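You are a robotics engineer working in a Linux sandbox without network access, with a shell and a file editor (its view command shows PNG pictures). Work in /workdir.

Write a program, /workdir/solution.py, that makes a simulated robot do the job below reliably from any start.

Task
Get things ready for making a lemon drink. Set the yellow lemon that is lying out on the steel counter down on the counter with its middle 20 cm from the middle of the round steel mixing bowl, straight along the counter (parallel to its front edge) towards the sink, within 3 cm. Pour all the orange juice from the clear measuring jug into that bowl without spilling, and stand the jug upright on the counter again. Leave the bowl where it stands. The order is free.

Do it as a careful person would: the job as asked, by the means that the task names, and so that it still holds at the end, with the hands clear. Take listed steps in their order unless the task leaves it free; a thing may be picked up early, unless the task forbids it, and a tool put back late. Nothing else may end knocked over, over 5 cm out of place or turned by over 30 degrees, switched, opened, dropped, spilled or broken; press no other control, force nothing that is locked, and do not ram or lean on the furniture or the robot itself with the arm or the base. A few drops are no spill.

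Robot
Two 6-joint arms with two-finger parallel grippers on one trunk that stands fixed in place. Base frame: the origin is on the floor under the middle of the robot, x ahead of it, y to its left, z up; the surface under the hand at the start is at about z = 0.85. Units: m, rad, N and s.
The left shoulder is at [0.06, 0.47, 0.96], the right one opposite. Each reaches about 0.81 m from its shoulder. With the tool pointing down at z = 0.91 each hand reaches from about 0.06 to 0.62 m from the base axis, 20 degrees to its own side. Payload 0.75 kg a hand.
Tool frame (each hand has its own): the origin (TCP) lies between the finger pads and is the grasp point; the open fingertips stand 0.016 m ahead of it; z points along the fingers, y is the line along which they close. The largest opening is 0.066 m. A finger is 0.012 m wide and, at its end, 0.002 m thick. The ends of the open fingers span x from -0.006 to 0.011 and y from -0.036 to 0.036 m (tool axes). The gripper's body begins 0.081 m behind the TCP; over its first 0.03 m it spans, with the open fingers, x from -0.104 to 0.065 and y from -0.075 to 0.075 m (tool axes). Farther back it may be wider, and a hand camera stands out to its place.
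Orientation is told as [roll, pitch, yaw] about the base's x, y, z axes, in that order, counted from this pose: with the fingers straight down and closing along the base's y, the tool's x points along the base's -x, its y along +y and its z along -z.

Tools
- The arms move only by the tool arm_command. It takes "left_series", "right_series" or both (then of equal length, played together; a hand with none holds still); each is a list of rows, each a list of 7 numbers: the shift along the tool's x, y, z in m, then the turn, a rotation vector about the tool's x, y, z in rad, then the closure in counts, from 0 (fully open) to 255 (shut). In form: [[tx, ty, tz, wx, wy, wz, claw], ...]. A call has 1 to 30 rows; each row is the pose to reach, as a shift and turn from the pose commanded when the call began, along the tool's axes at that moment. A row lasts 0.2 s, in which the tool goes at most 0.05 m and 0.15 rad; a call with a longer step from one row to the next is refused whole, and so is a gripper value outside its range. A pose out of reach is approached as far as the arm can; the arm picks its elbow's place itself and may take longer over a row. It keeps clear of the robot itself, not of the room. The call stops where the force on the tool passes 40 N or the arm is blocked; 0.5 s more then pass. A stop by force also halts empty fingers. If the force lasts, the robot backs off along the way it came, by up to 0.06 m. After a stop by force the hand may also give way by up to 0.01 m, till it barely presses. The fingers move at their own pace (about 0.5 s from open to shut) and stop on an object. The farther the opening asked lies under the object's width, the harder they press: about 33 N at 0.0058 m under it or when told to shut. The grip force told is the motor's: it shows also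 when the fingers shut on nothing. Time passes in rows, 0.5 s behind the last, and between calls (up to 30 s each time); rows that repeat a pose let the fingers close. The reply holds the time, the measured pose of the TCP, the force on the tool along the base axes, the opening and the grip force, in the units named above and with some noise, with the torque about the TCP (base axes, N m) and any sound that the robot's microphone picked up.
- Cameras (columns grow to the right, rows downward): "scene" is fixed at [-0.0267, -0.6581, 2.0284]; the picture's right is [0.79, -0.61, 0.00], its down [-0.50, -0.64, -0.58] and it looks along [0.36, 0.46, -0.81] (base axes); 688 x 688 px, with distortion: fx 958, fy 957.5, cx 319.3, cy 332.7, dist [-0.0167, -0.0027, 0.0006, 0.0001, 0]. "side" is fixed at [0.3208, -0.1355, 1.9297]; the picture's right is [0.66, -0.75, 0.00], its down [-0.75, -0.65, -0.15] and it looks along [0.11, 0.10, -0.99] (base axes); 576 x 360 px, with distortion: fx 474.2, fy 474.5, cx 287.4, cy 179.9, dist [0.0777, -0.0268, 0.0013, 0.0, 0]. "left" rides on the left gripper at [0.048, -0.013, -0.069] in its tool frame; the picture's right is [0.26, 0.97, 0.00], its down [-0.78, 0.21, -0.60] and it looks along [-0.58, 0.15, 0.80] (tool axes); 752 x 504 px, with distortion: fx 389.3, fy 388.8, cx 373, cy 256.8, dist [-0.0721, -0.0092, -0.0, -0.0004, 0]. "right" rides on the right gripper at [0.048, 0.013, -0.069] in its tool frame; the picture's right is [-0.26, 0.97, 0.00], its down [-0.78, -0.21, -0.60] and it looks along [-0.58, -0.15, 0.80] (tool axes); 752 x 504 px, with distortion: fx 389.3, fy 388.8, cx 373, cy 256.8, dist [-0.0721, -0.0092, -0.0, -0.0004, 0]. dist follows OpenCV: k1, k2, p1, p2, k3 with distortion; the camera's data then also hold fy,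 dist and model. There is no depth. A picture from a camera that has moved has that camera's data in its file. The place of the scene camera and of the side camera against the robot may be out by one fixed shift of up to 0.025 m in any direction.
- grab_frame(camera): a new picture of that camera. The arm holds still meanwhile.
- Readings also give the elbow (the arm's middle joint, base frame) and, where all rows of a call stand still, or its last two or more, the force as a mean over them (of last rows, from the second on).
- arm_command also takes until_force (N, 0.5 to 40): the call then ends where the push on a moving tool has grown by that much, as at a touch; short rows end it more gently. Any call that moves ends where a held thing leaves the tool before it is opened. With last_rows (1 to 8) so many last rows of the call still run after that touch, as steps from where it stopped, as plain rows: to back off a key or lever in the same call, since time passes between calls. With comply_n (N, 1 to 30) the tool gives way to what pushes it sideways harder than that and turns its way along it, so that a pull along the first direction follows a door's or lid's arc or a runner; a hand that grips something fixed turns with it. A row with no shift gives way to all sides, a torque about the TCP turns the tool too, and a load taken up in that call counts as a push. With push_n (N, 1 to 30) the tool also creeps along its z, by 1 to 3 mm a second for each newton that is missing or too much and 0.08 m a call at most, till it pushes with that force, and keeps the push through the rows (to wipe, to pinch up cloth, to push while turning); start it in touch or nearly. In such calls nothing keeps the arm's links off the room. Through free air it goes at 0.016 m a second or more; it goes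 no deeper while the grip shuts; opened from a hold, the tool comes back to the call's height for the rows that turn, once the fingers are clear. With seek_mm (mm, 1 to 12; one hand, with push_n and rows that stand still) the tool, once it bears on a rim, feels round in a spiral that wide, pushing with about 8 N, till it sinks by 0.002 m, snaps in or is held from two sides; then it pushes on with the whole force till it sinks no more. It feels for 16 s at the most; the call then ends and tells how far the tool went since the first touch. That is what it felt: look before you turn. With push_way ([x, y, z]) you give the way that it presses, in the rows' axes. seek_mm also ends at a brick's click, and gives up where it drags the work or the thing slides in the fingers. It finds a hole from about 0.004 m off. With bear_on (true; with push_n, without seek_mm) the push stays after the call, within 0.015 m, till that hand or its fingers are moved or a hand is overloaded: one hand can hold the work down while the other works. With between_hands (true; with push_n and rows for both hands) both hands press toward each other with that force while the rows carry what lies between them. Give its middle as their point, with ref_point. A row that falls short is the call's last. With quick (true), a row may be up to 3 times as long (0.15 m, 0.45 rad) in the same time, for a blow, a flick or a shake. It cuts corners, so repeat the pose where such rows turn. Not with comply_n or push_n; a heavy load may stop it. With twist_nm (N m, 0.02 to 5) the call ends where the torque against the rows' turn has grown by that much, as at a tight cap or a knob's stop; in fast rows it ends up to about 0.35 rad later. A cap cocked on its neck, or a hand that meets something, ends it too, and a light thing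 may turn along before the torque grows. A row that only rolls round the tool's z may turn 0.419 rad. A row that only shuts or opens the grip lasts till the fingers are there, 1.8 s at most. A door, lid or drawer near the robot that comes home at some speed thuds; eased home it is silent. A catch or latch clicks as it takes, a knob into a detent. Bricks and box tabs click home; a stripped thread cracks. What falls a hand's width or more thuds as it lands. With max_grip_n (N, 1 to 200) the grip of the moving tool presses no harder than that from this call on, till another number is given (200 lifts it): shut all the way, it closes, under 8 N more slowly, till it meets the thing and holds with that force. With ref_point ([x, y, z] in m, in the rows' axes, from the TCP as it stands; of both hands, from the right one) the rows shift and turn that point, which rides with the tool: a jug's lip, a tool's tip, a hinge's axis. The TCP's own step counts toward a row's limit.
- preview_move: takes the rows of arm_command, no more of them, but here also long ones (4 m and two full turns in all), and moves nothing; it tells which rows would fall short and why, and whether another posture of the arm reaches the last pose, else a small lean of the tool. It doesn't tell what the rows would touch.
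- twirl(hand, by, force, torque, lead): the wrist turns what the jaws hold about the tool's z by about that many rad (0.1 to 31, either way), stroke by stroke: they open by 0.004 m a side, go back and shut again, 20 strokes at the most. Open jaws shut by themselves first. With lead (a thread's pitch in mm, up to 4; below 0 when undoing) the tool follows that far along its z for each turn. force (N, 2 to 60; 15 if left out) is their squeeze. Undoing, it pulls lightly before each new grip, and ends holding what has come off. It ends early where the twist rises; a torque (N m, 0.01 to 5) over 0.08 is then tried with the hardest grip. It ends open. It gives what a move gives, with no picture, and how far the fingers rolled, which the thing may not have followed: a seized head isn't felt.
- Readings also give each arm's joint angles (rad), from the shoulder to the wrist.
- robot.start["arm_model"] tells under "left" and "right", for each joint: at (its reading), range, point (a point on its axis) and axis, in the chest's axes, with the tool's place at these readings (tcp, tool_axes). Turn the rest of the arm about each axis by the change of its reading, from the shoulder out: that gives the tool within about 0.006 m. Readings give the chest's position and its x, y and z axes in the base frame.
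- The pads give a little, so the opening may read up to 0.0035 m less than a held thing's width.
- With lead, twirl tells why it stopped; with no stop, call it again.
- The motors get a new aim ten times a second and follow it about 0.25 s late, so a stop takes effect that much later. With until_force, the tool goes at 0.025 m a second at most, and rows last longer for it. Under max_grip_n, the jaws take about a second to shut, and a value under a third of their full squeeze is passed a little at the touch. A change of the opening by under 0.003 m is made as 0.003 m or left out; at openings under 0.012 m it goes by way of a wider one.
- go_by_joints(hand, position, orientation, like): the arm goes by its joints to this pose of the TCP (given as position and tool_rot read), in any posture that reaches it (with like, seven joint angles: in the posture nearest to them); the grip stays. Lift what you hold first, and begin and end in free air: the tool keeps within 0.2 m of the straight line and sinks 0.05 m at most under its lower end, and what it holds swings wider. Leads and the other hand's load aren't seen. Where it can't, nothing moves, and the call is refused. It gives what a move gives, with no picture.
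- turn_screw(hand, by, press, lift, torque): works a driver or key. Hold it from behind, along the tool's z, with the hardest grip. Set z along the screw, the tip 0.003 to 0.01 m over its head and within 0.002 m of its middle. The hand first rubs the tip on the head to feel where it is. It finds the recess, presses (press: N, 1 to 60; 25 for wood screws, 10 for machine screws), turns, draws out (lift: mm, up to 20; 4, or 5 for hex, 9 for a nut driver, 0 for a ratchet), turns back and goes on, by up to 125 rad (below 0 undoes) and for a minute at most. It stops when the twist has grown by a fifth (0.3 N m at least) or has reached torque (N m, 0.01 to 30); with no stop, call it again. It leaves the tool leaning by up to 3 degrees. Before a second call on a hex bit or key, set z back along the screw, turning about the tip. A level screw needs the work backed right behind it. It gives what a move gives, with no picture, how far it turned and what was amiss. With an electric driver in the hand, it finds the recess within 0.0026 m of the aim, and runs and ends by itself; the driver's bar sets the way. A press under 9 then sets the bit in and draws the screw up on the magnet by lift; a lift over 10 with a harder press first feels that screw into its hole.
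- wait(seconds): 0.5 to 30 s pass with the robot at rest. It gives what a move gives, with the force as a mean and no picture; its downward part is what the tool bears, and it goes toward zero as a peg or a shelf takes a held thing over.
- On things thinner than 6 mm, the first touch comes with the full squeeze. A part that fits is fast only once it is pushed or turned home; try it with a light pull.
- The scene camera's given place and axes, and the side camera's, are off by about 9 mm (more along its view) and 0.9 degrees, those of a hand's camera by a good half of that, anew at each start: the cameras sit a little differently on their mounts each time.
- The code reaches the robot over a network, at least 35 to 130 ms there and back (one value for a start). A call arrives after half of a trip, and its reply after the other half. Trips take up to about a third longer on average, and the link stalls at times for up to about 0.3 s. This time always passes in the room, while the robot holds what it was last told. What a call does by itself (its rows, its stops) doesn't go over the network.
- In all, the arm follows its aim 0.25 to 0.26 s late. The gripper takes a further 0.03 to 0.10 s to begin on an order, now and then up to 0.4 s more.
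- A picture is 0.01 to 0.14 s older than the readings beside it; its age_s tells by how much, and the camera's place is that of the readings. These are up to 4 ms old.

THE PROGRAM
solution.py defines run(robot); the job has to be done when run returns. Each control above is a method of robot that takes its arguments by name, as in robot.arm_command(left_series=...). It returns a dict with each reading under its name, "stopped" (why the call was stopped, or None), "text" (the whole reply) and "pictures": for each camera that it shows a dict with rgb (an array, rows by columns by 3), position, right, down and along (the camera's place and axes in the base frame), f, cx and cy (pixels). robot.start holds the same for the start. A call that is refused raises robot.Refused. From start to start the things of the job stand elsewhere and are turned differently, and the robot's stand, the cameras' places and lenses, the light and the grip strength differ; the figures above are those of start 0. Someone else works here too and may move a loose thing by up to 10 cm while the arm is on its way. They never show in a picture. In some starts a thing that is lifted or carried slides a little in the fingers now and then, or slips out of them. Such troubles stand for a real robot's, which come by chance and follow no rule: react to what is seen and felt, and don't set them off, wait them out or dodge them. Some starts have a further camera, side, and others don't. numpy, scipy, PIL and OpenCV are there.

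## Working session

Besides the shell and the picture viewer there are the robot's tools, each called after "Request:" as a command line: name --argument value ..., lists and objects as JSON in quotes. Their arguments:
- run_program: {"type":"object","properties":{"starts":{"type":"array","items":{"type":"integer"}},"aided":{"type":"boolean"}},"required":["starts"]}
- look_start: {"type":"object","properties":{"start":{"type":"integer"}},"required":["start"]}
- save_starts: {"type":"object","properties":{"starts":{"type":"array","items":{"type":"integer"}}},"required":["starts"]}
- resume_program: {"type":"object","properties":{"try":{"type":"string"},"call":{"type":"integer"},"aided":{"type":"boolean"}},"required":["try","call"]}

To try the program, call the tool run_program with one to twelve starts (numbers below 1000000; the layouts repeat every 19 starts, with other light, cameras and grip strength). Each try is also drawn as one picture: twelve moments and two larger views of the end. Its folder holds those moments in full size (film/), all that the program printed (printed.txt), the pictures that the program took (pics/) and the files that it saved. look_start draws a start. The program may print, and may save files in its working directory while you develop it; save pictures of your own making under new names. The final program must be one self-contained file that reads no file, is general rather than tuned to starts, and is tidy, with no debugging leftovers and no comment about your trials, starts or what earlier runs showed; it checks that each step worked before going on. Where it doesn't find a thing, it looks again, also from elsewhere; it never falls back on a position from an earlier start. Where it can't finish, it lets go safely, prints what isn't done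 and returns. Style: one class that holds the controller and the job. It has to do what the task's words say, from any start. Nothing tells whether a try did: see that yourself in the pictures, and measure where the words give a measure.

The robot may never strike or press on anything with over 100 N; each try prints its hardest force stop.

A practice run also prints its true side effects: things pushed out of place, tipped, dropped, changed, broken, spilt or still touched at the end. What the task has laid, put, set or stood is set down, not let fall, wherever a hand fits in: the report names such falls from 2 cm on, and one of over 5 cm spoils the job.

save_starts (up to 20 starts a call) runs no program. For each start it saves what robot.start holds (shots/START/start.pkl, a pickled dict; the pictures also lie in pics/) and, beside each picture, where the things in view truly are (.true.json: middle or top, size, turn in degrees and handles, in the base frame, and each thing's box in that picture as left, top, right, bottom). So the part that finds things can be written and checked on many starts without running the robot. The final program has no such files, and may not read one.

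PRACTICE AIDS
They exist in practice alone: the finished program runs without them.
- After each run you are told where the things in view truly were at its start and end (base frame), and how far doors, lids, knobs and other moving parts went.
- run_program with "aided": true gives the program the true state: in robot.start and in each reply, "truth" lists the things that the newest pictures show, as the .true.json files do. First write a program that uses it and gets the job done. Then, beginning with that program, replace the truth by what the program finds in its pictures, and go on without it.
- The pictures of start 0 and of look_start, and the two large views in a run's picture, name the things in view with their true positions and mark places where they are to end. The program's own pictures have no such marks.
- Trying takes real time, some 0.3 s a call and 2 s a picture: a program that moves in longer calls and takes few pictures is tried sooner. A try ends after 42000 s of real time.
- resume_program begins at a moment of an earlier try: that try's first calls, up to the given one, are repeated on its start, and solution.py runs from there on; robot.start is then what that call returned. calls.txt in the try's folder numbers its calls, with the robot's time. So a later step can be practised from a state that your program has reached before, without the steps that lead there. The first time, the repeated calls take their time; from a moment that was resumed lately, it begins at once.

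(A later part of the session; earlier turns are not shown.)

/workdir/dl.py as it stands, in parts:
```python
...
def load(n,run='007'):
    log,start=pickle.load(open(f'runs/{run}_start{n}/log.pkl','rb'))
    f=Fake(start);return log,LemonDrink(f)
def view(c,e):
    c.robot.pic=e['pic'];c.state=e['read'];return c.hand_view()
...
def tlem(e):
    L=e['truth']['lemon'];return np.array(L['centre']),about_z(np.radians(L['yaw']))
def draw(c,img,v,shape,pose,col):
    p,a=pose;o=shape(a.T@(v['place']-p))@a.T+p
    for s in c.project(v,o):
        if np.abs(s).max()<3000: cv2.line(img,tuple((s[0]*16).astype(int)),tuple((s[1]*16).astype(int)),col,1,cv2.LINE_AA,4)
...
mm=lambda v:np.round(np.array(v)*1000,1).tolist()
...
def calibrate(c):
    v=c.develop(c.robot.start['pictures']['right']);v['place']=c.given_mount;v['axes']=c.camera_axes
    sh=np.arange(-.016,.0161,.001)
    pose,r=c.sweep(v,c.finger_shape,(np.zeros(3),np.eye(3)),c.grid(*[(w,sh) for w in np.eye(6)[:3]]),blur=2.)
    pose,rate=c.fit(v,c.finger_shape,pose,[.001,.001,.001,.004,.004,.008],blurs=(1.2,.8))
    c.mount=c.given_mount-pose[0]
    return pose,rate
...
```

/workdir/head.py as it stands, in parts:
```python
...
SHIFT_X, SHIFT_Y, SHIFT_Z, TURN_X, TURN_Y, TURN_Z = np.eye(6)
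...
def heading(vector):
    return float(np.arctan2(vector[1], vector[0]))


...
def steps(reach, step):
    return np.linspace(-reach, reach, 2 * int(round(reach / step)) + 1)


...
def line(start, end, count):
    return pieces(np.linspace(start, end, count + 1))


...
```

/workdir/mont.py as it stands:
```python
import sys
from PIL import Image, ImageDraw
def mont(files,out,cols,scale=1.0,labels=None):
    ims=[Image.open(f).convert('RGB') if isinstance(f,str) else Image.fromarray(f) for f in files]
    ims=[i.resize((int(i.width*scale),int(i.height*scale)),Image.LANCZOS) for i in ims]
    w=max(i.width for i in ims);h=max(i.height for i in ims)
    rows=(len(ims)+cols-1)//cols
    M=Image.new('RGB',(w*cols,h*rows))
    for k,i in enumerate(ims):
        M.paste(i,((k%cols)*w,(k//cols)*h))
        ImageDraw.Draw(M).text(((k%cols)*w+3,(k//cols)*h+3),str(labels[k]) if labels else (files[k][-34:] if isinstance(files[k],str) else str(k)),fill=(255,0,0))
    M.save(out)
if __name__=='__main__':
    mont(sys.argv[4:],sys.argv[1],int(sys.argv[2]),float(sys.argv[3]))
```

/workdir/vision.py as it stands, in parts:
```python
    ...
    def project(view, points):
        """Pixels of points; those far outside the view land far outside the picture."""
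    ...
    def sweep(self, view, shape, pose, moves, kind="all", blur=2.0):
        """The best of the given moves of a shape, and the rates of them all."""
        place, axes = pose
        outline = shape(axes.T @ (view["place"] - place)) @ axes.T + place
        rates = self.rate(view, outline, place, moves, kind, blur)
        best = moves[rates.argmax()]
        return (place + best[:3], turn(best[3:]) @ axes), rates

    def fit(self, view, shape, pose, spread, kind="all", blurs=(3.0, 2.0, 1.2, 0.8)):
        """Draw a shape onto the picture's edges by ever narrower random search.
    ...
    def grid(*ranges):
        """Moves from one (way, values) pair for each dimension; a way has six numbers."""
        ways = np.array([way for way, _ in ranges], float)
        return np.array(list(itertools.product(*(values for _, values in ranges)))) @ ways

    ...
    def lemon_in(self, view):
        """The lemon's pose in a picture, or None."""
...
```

View /workdir/v/a.png

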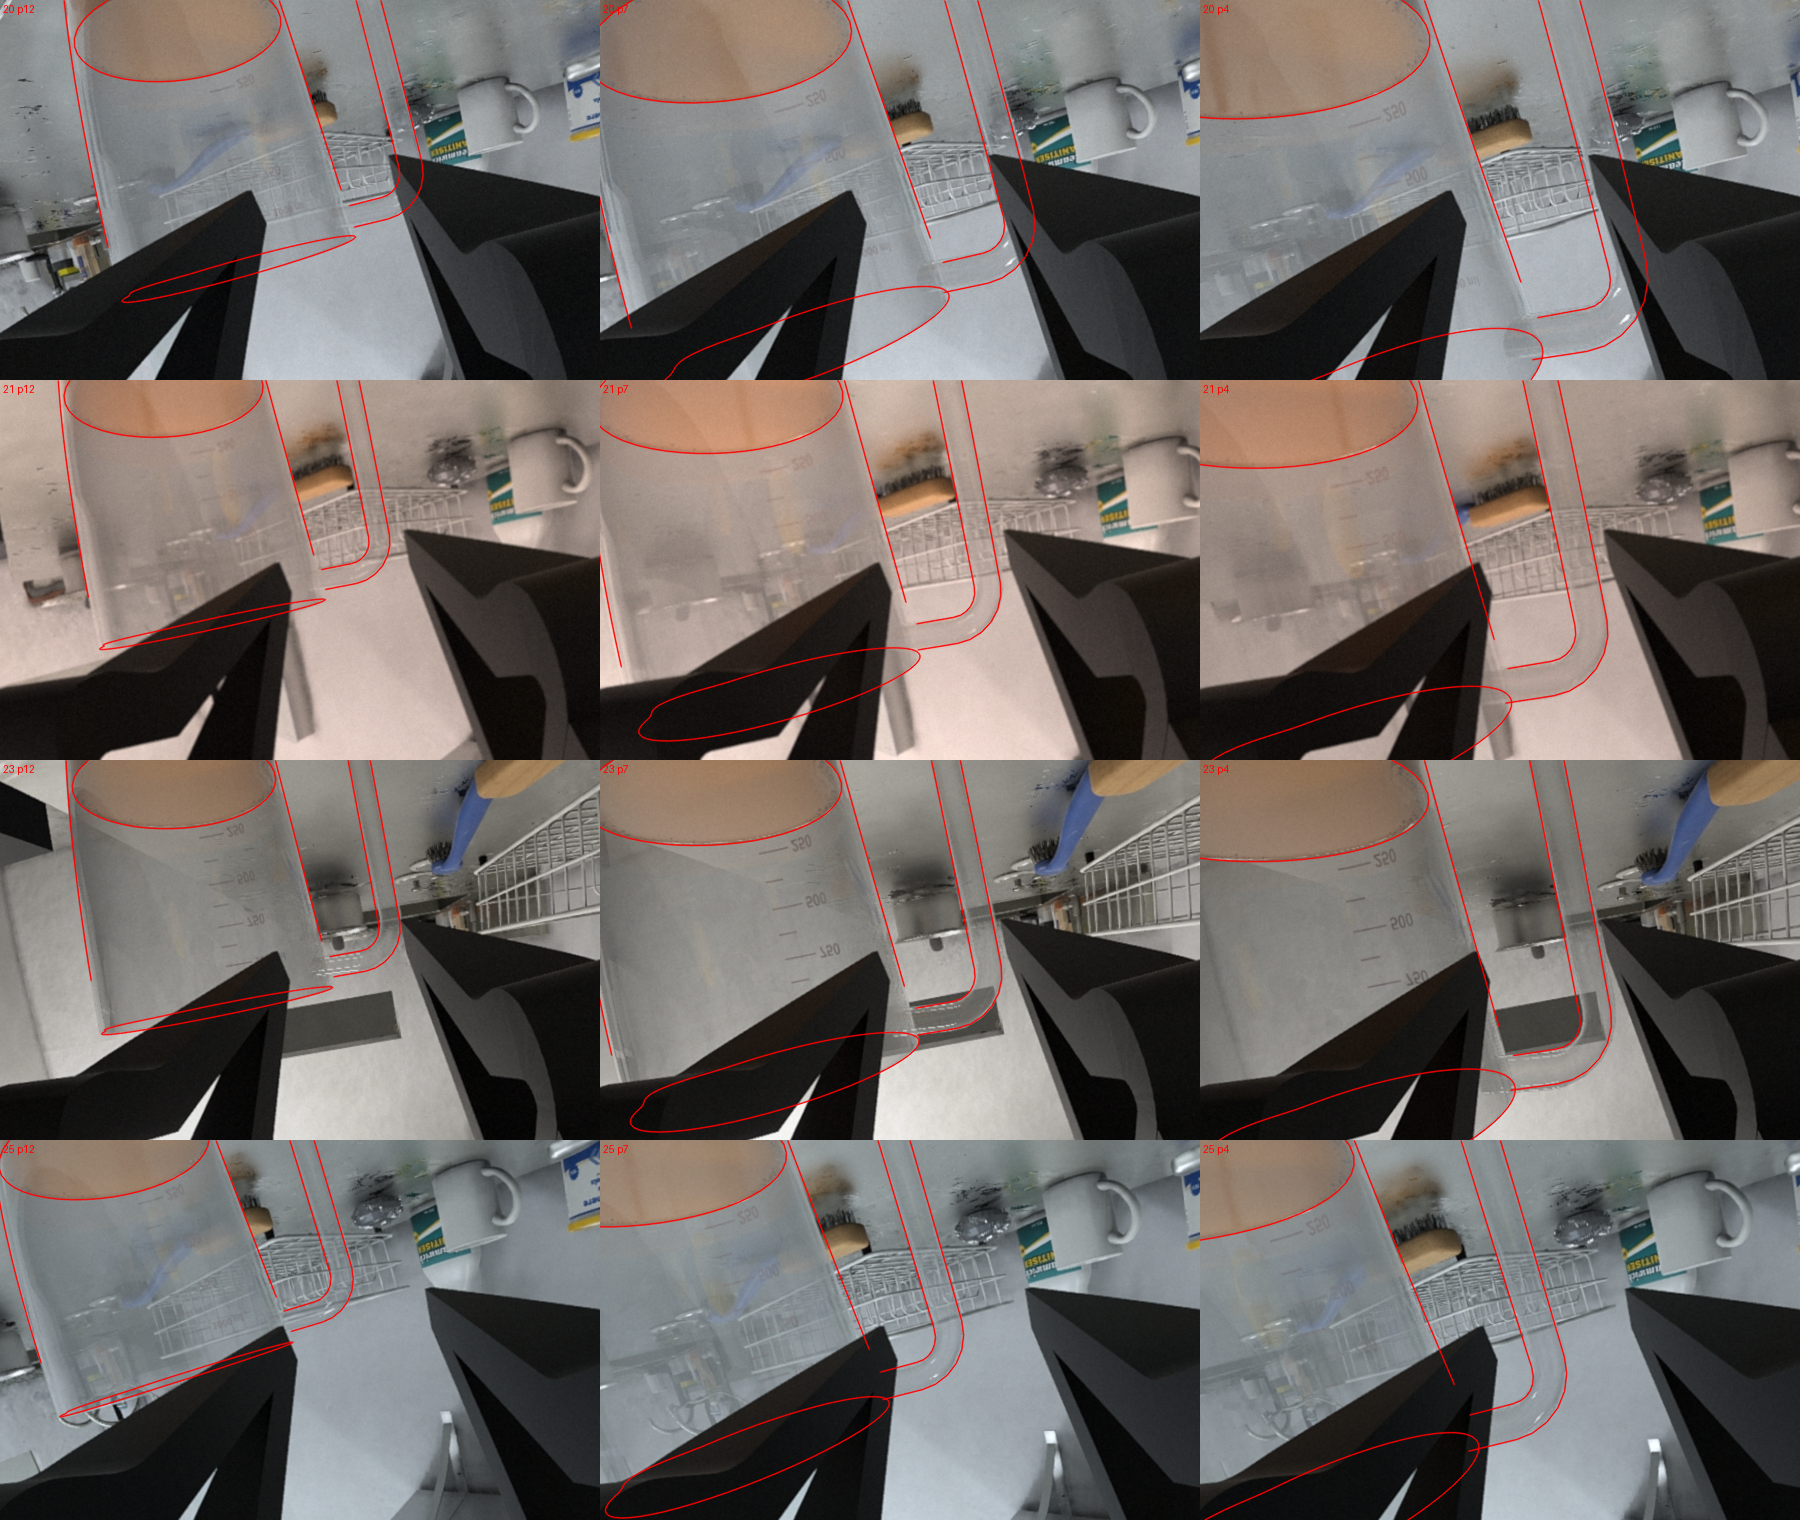

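View /workdir/v/b.png

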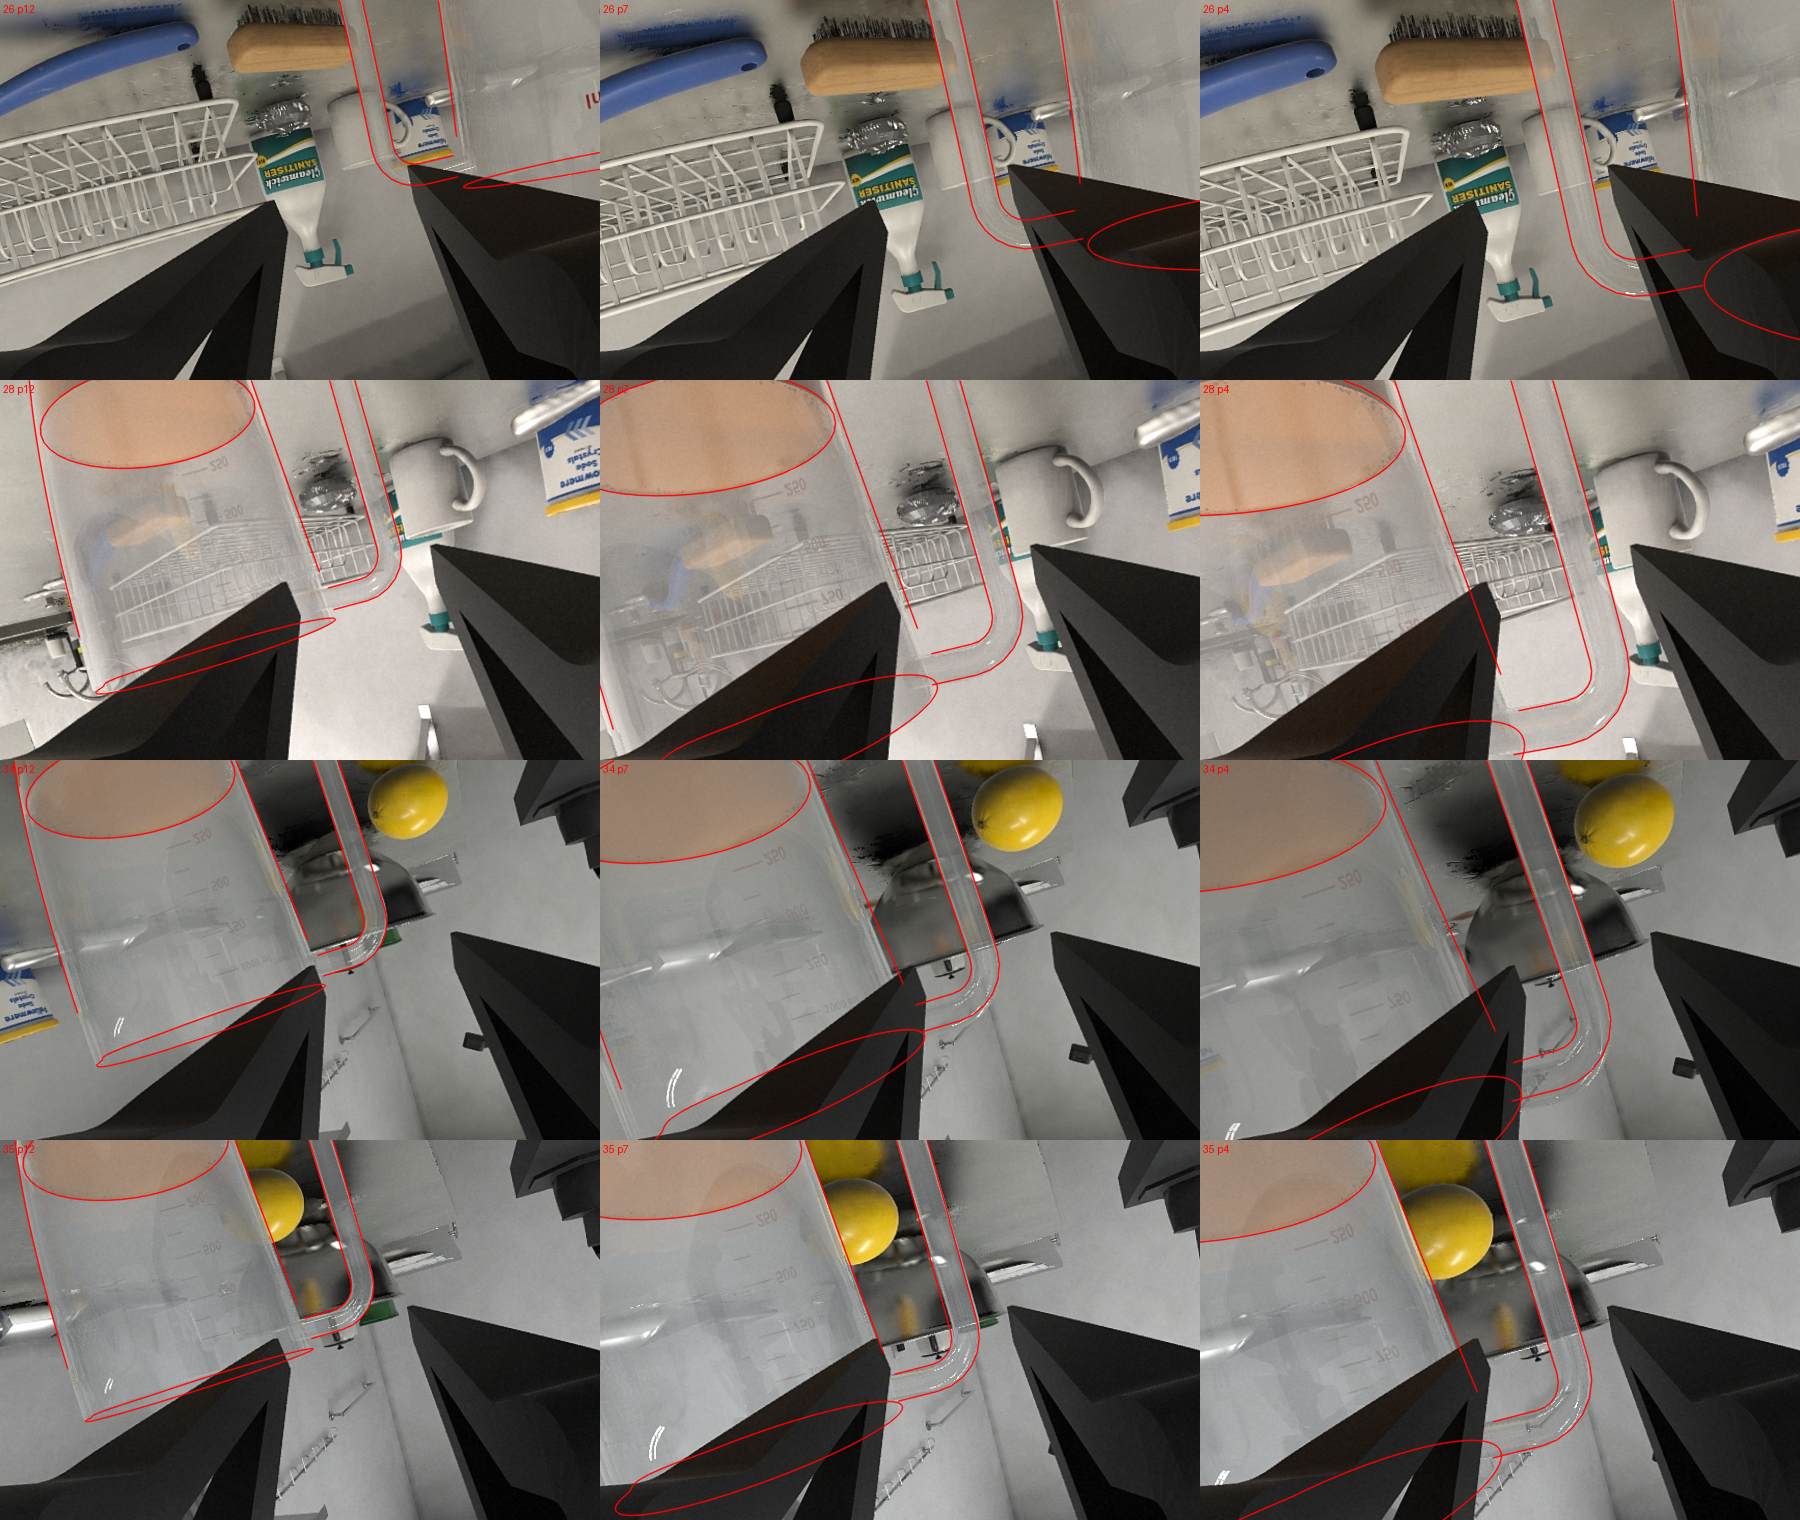

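```bash
cd /workdir && cat > t3.py <<'EOF'
exec(open('/workdir/dl.py').read())
import time
ims=[];lab=[]
for n in S:
    log,c=load(n);calibrate(c)
    for k,e in enumerate(log):
        if e['tag'] not in('l14','l5'):continue
        t=time.time();v=view(c,e);T=tlem(e)
        pose,rate=c.lemon_in(v)
        p2,r2=c.fit(v,c.lemon_shape,pose,[.006,.006,.008,0,0,.2],'colour')
        tcp,ax=v['tool']
        print(n,e['tag'],round(rate,2),round(r2,2),'err tool axes',mm(ax.T@(pose[0]-T[0])),mm(ax.T@(p2[0]-T[0])),'z',mm(p2[0][2]-T[0][2]),'yaw',[round((np.degrees(heading(p[1][:,0])-heading(T[1][:,0]))+90)%180-90) for p in(pose,p2)],round(time.time()-t,1))
        img=e['pic']['rgb'].copy();draw(c,img,v,c.lemon_shape,p2,(255,0,0));ims.append(img[0:300,180:580]);lab.append(f"{n} {e['tag']}")
mont(ims,'v/a.png',4,1.1,lab)
EOF
python3 t3.py
```

```text
20 l14 0.31 0.48 err tool axes [14.5, -1.6, -11.0] [9.9, -0.2, 3.4] z -8.5 yaw [19, 7] 0.5
20 l5 0.25 0.43 err tool axes [13.2, 2.5, -10.2] [6.4, 5.7, 2.9] z -6.0 yaw [30, 8] 0.5
21 l14 0.32 0.35 err tool axes [-20.2, 1.7, 13.3] [-15.4, 3.3, 2.4] z 6.9 yaw [7, -2] 0.5
21 l5 0.24 0.25 err tool axes [-21.8, 1.0, 14.6] [-18.8, 1.8, 10.3] z 2.5 yaw [15, 12] 0.5
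23 l14 0.29 0.45 err tool axes [21.5, -5.4, -16.0] [15.4, -3.4, 3.8] z -12.0 yaw [21, 3] 0.4
23 l5 0.24 0.41 err tool axes [19.6, -2.0, -14.4] [10.7, 1.6, 3.4] z -8.9 yaw [29, 5] 0.5
25 l14 0.51 0.51 err tool axes [3.3, 0.8, -3.2] [3.6, 0.9, -4.0] z 1.2 yaw [4, 4] 0.4
25 l5 0.43 0.43 err tool axes [5.4, -2.7, -4.7] [5.4, -2.7, -4.7] z 0.7 yaw [4, 4] 0.4
26 l14 0.34 0.4 err tool axes [-25.7, -9.1, 17.0] [-20.6, -6.9, 6.6] z 6.4 yaw [7, -6] 0.4
26 l5 0.27 0.29 err tool axes [-28.3, -5.6, 18.9] [-23.3, -4.9, 12.5] z 3.0 yaw [-29, -20] 0.4
28 l14 0.39 0.51 err tool axes [7.2, -0.6, -5.9] [5.1, -0.5, -0.2] z -2.8 yaw [9, 6] 0.5
28 l5 0.23 0.42 err tool axes [3.9, 2.0, -3.7] [5.4, 3.3, -0.9] z -2.4 yaw [-9, 6] 0.5
34 l14 0.46 0.49 err tool axes [-2.4, -4.0, 0.8] [-0.8, -4.3, -2.9] z 2.8 yaw [1, 5] 0.5
34 l5 0.42 0.46 err tool axes [-1.4, -2.2, 0.1] [0.6, -2.6, -2.6] z 1.8 yaw [1, 6] 0.5
```

View /workdir/v/a.png

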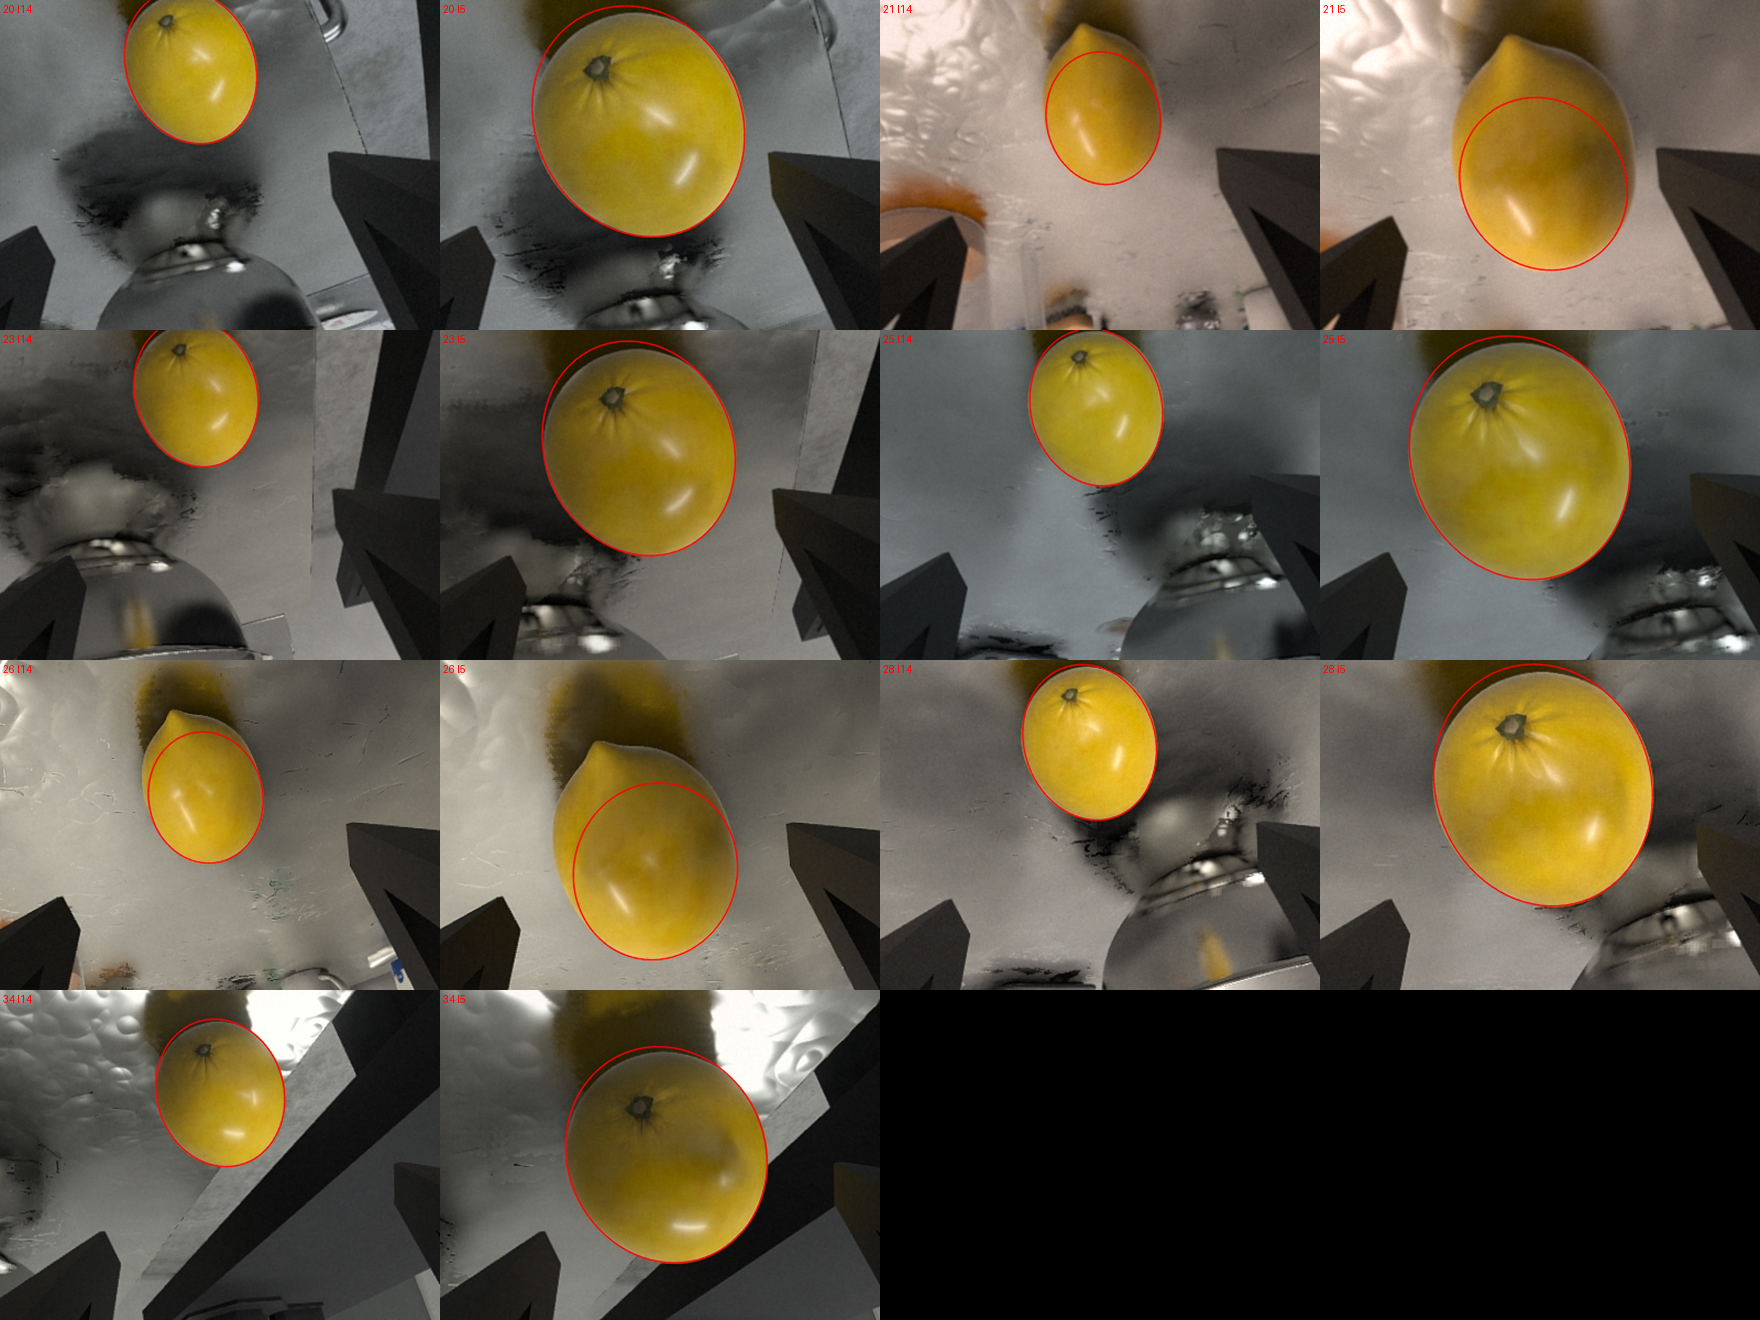

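```bash
cd /workdir && cat > t4.py <<'EOF'
exec(open('/workdir/dl.py').read())
ims=[];lab=[]
for n in S:
    log,c=load(n);calibrate(c)
    for k,e in enumerate(log):
        if e['tag'] not in('over','mid','p12'):continue
        v=view(c,e);T=tlem(e);u=c.project(v,T[0]).astype(int)
        if 70<u[0]<680 and 60<u[1]<400 and v['free'][u[1],u[0]]:
            img=e['pic']['rgb'][max(u[1]-70,0):u[1]+70,u[0]-70:u[0]+70].copy();img=cv2.resize(img,(420,420),interpolation=cv2.INTER_CUBIC)
            a=c.project(v,T[0]+.04*T[1][:,0])-u
            cv2.line(img,(210,210),tuple((210+3*a).astype(int)),(255,0,0),1)
            ims.append(img);lab.append(f"{n} {e['tag']}")
print(e['truth']['lemon'])
mont(ims[:15],'v/a.png',5,.85,lab[:15])
EOF
python3 t4.py
```

```text
{'name': 'lemon', 'centre': [0.439, -0.035, 0.878], 'size': [0.084, 0.058, 0.057], 'yaw': -61.0, 'tilt': 0, 'foot_top_z': [0.85, 0.907]}
```

View /workdir/v/a.png

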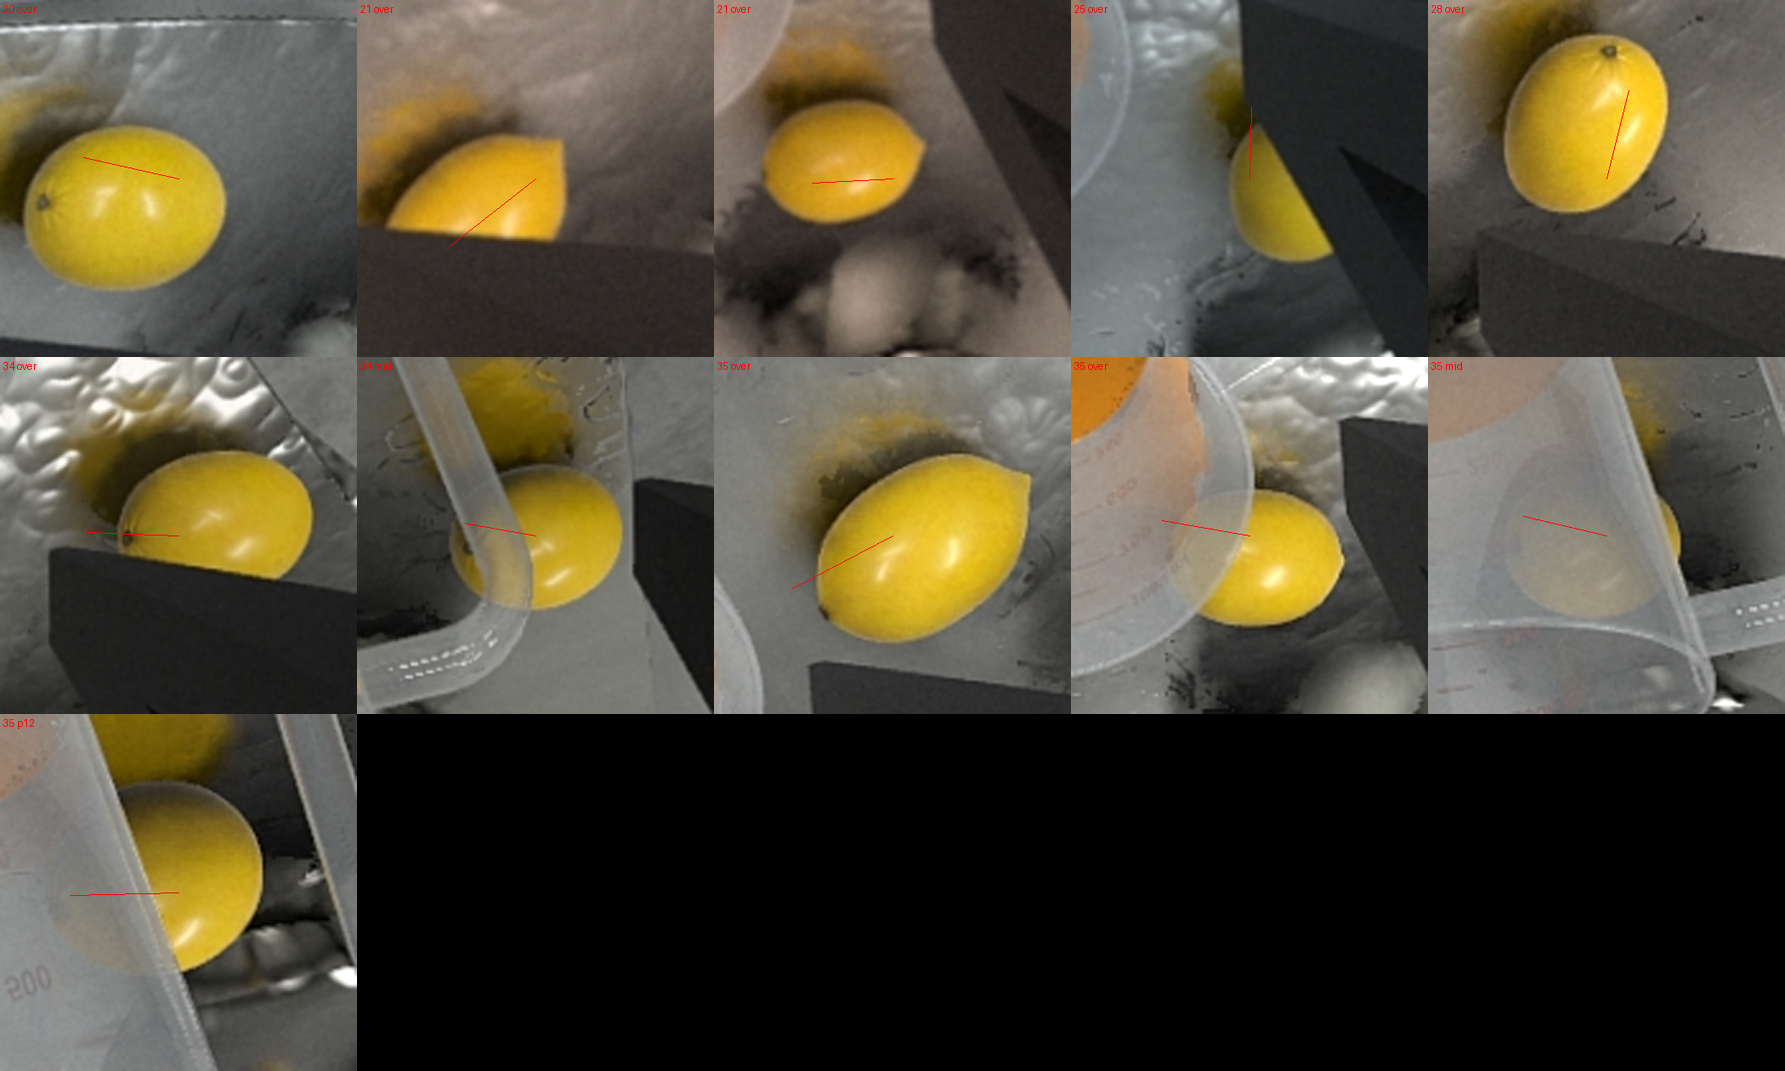

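```bash
cd /workdir && cat > t3.py <<'EOF'
exec(open('/workdir/dl.py').read())
import time
ims=[];lab=[];V=[]
for n in S:
    log,c=load(n);calibrate(c)
    for k,e in enumerate(log):
        if e['tag'] not in('l14','l5'):continue
        v=view(c,e);T=tlem(e);T=(T[0]+.004*T[1][:,0],T[1])
        pose,r=c.sweep(v,c.lemon_shape,T,c.grid(*[(w,steps(.02,.002)) for w in(SHIFT_X,SHIFT_Y,SHIFT_Z)]),'colour',3.)
        V.append((c,v,pose,T,n,e))
for kind in('colour','all'):
  for LEMON_HALF_LENGTH in(.034,.035,.036,.037,.038):
    R=[c.fit(v,c.lemon_shape,pose,[.003,.003,.003,0,0,.1],kind) for c,v,pose,T,n,e in V]
    print(kind,LEMON_HALF_LENGTH,np.mean([r[1] for r in R]).round(3),np.array([r[1] for r in R]).round(2),np.array([r[0][0][2]-w[3][0][2] for r,w in zip(R,V)])*1000//1)
LEMON_HALF_LENGTH=.036
for c,v,pose,T,n,e in V:
    p2,r2=c.fit(v,c.lemon_shape,pose,[.003,.003,.003,0,0,.1],'all');tcp,ax=v['tool']
    print(n,e['tag'],round(r2,2),mm(ax.T@(p2[0]-T[0])),round((np.degrees(heading(p2[1][:,0])-heading(T[1][:,0]))+90)%180-90))
    img=e['pic']['rgb'].copy();draw(c,img,v,c.lemon_shape,p2,(255,0,0));ims.append(img[0:300,180:580]);lab.append(f"{n} {e['tag']}")
mont(ims,'v/a.png',4,1.1,lab)
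EOF
python3 t3.py
```

```text
colour 0.034 0.424 [0.45 0.45 0.34 0.26 0.45 0.44 0.51 0.44 0.38 0.29 0.53 0.44 0.48 0.47] [-12.  -6.  10.   6. -12.  -9.   3.   1.   7.   5.  -2.  -2.   3.   2.]
colour 0.035 0.428 [0.45 0.45 0.34 0.27 0.46 0.44 0.52 0.45 0.39 0.3  0.53 0.44 0.49 0.48] [-14.  -6.  10.   6. -12.  -9.   2.   1.   7.   5.  -3.  -2.   3.   2.]
colour 0.036 0.424 [0.45 0.43 0.35 0.27 0.46 0.42 0.52 0.44 0.39 0.3  0.52 0.43 0.5  0.47] [-14.  -7.  10.   6. -13.  -9.   1.   0.   7.   5.  -4.  -3.   2.   1.]
colour 0.037 0.419 [0.44 0.42 0.35 0.27 0.45 0.41 0.51 0.43 0.4  0.3  0.5  0.42 0.49 0.46] [-14.  -7.  10.   6. -13. -10.   0.   0.   8.   5.  -4.  -3.   2.   1.]
colour 0.038 0.411 [0.43 0.41 0.36 0.28 0.44 0.4  0.49 0.42 0.41 0.31 0.49 0.4  0.48 0.45] [-16.  -7.  10.   6. -14. -10.   0.   0.   8.   5.  -4.  -3.   1.   1.]
all 0.034 0.547 [0.55 0.58 0.5  0.48 0.53 0.6  0.58 0.6  0.49 0.45 0.55 0.57 0.6  0.59] [-11.  -6.   9.   6. -13.  -9.   1.   1.   8.   5.  -2.  -2.   5.   2.]
all 0.035 0.555 [0.58 0.56 0.5  0.48 0.51 0.58 0.59 0.62 0.51 0.45 0.61 0.56 0.63 0.59] [-12.  -7.   9.   6. -15.  -9.  -1.   1.   8.   5.  -1.  -3.   4.   2.]
all 0.036 0.551 [0.56 0.55 0.5  0.49 0.54 0.56 0.63 0.59 0.52 0.46 0.6  0.53 0.63 0.58] [-14.  -7.  11.   6. -13. -10.   2.   0.   7.   4.  -3.  -3.   3.   1.]
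all 0.037 0.535 [0.54 0.54 0.52 0.48 0.52 0.53 0.62 0.57 0.51 0.44 0.57 0.52 0.6  0.55] [-16.  -8.  10.   6. -17. -11.  -1.  -1.   8.   5.  -4.  -4.   2.   1.]
all 0.038 0.514 [0.46 0.51 0.53 0.48 0.48 0.5  0.6  0.55 0.53 0.45 0.54 0.49 0.55 0.52] [-19.  -9.  10.   6. -15. -12.  -2.  -2.   8.   5.  -6.  -5.   0.   0.]
20 l14 0.56 [3.3, -1.6, 13.9] 15
20 l5 0.55 [1.5, 5.6, 7.3] 10
21 l14 0.5 [-8.3, 4.1, -7.7] -5
21 l5 0.49 [-8.6, 3.7, -1.7] -6
23 l14 0.54 [10.8, -4.0, 8.2] 7
23 l5 0.56 [5.8, 1.4, 7.9] 4
25 l14 0.63 [0.4, 1.1, -3.0] 2
25 l5 0.59 [1.3, -2.4, -1.5] 1
26 l14 0.52 [-16.6, -6.6, 2.1] -4
26 l5 0.46 [-15.5, -4.7, 4.9] -2
28 l14 0.6 [1.6, -0.2, 1.5] 2
28 l5 0.53 [0.8, 3.2, 3.1] 8
34 l14 0.63 [-4.4, -4.3, -0.9] 3
34 l5 0.58 [-3.5, -2.4, 0.4] 3
```

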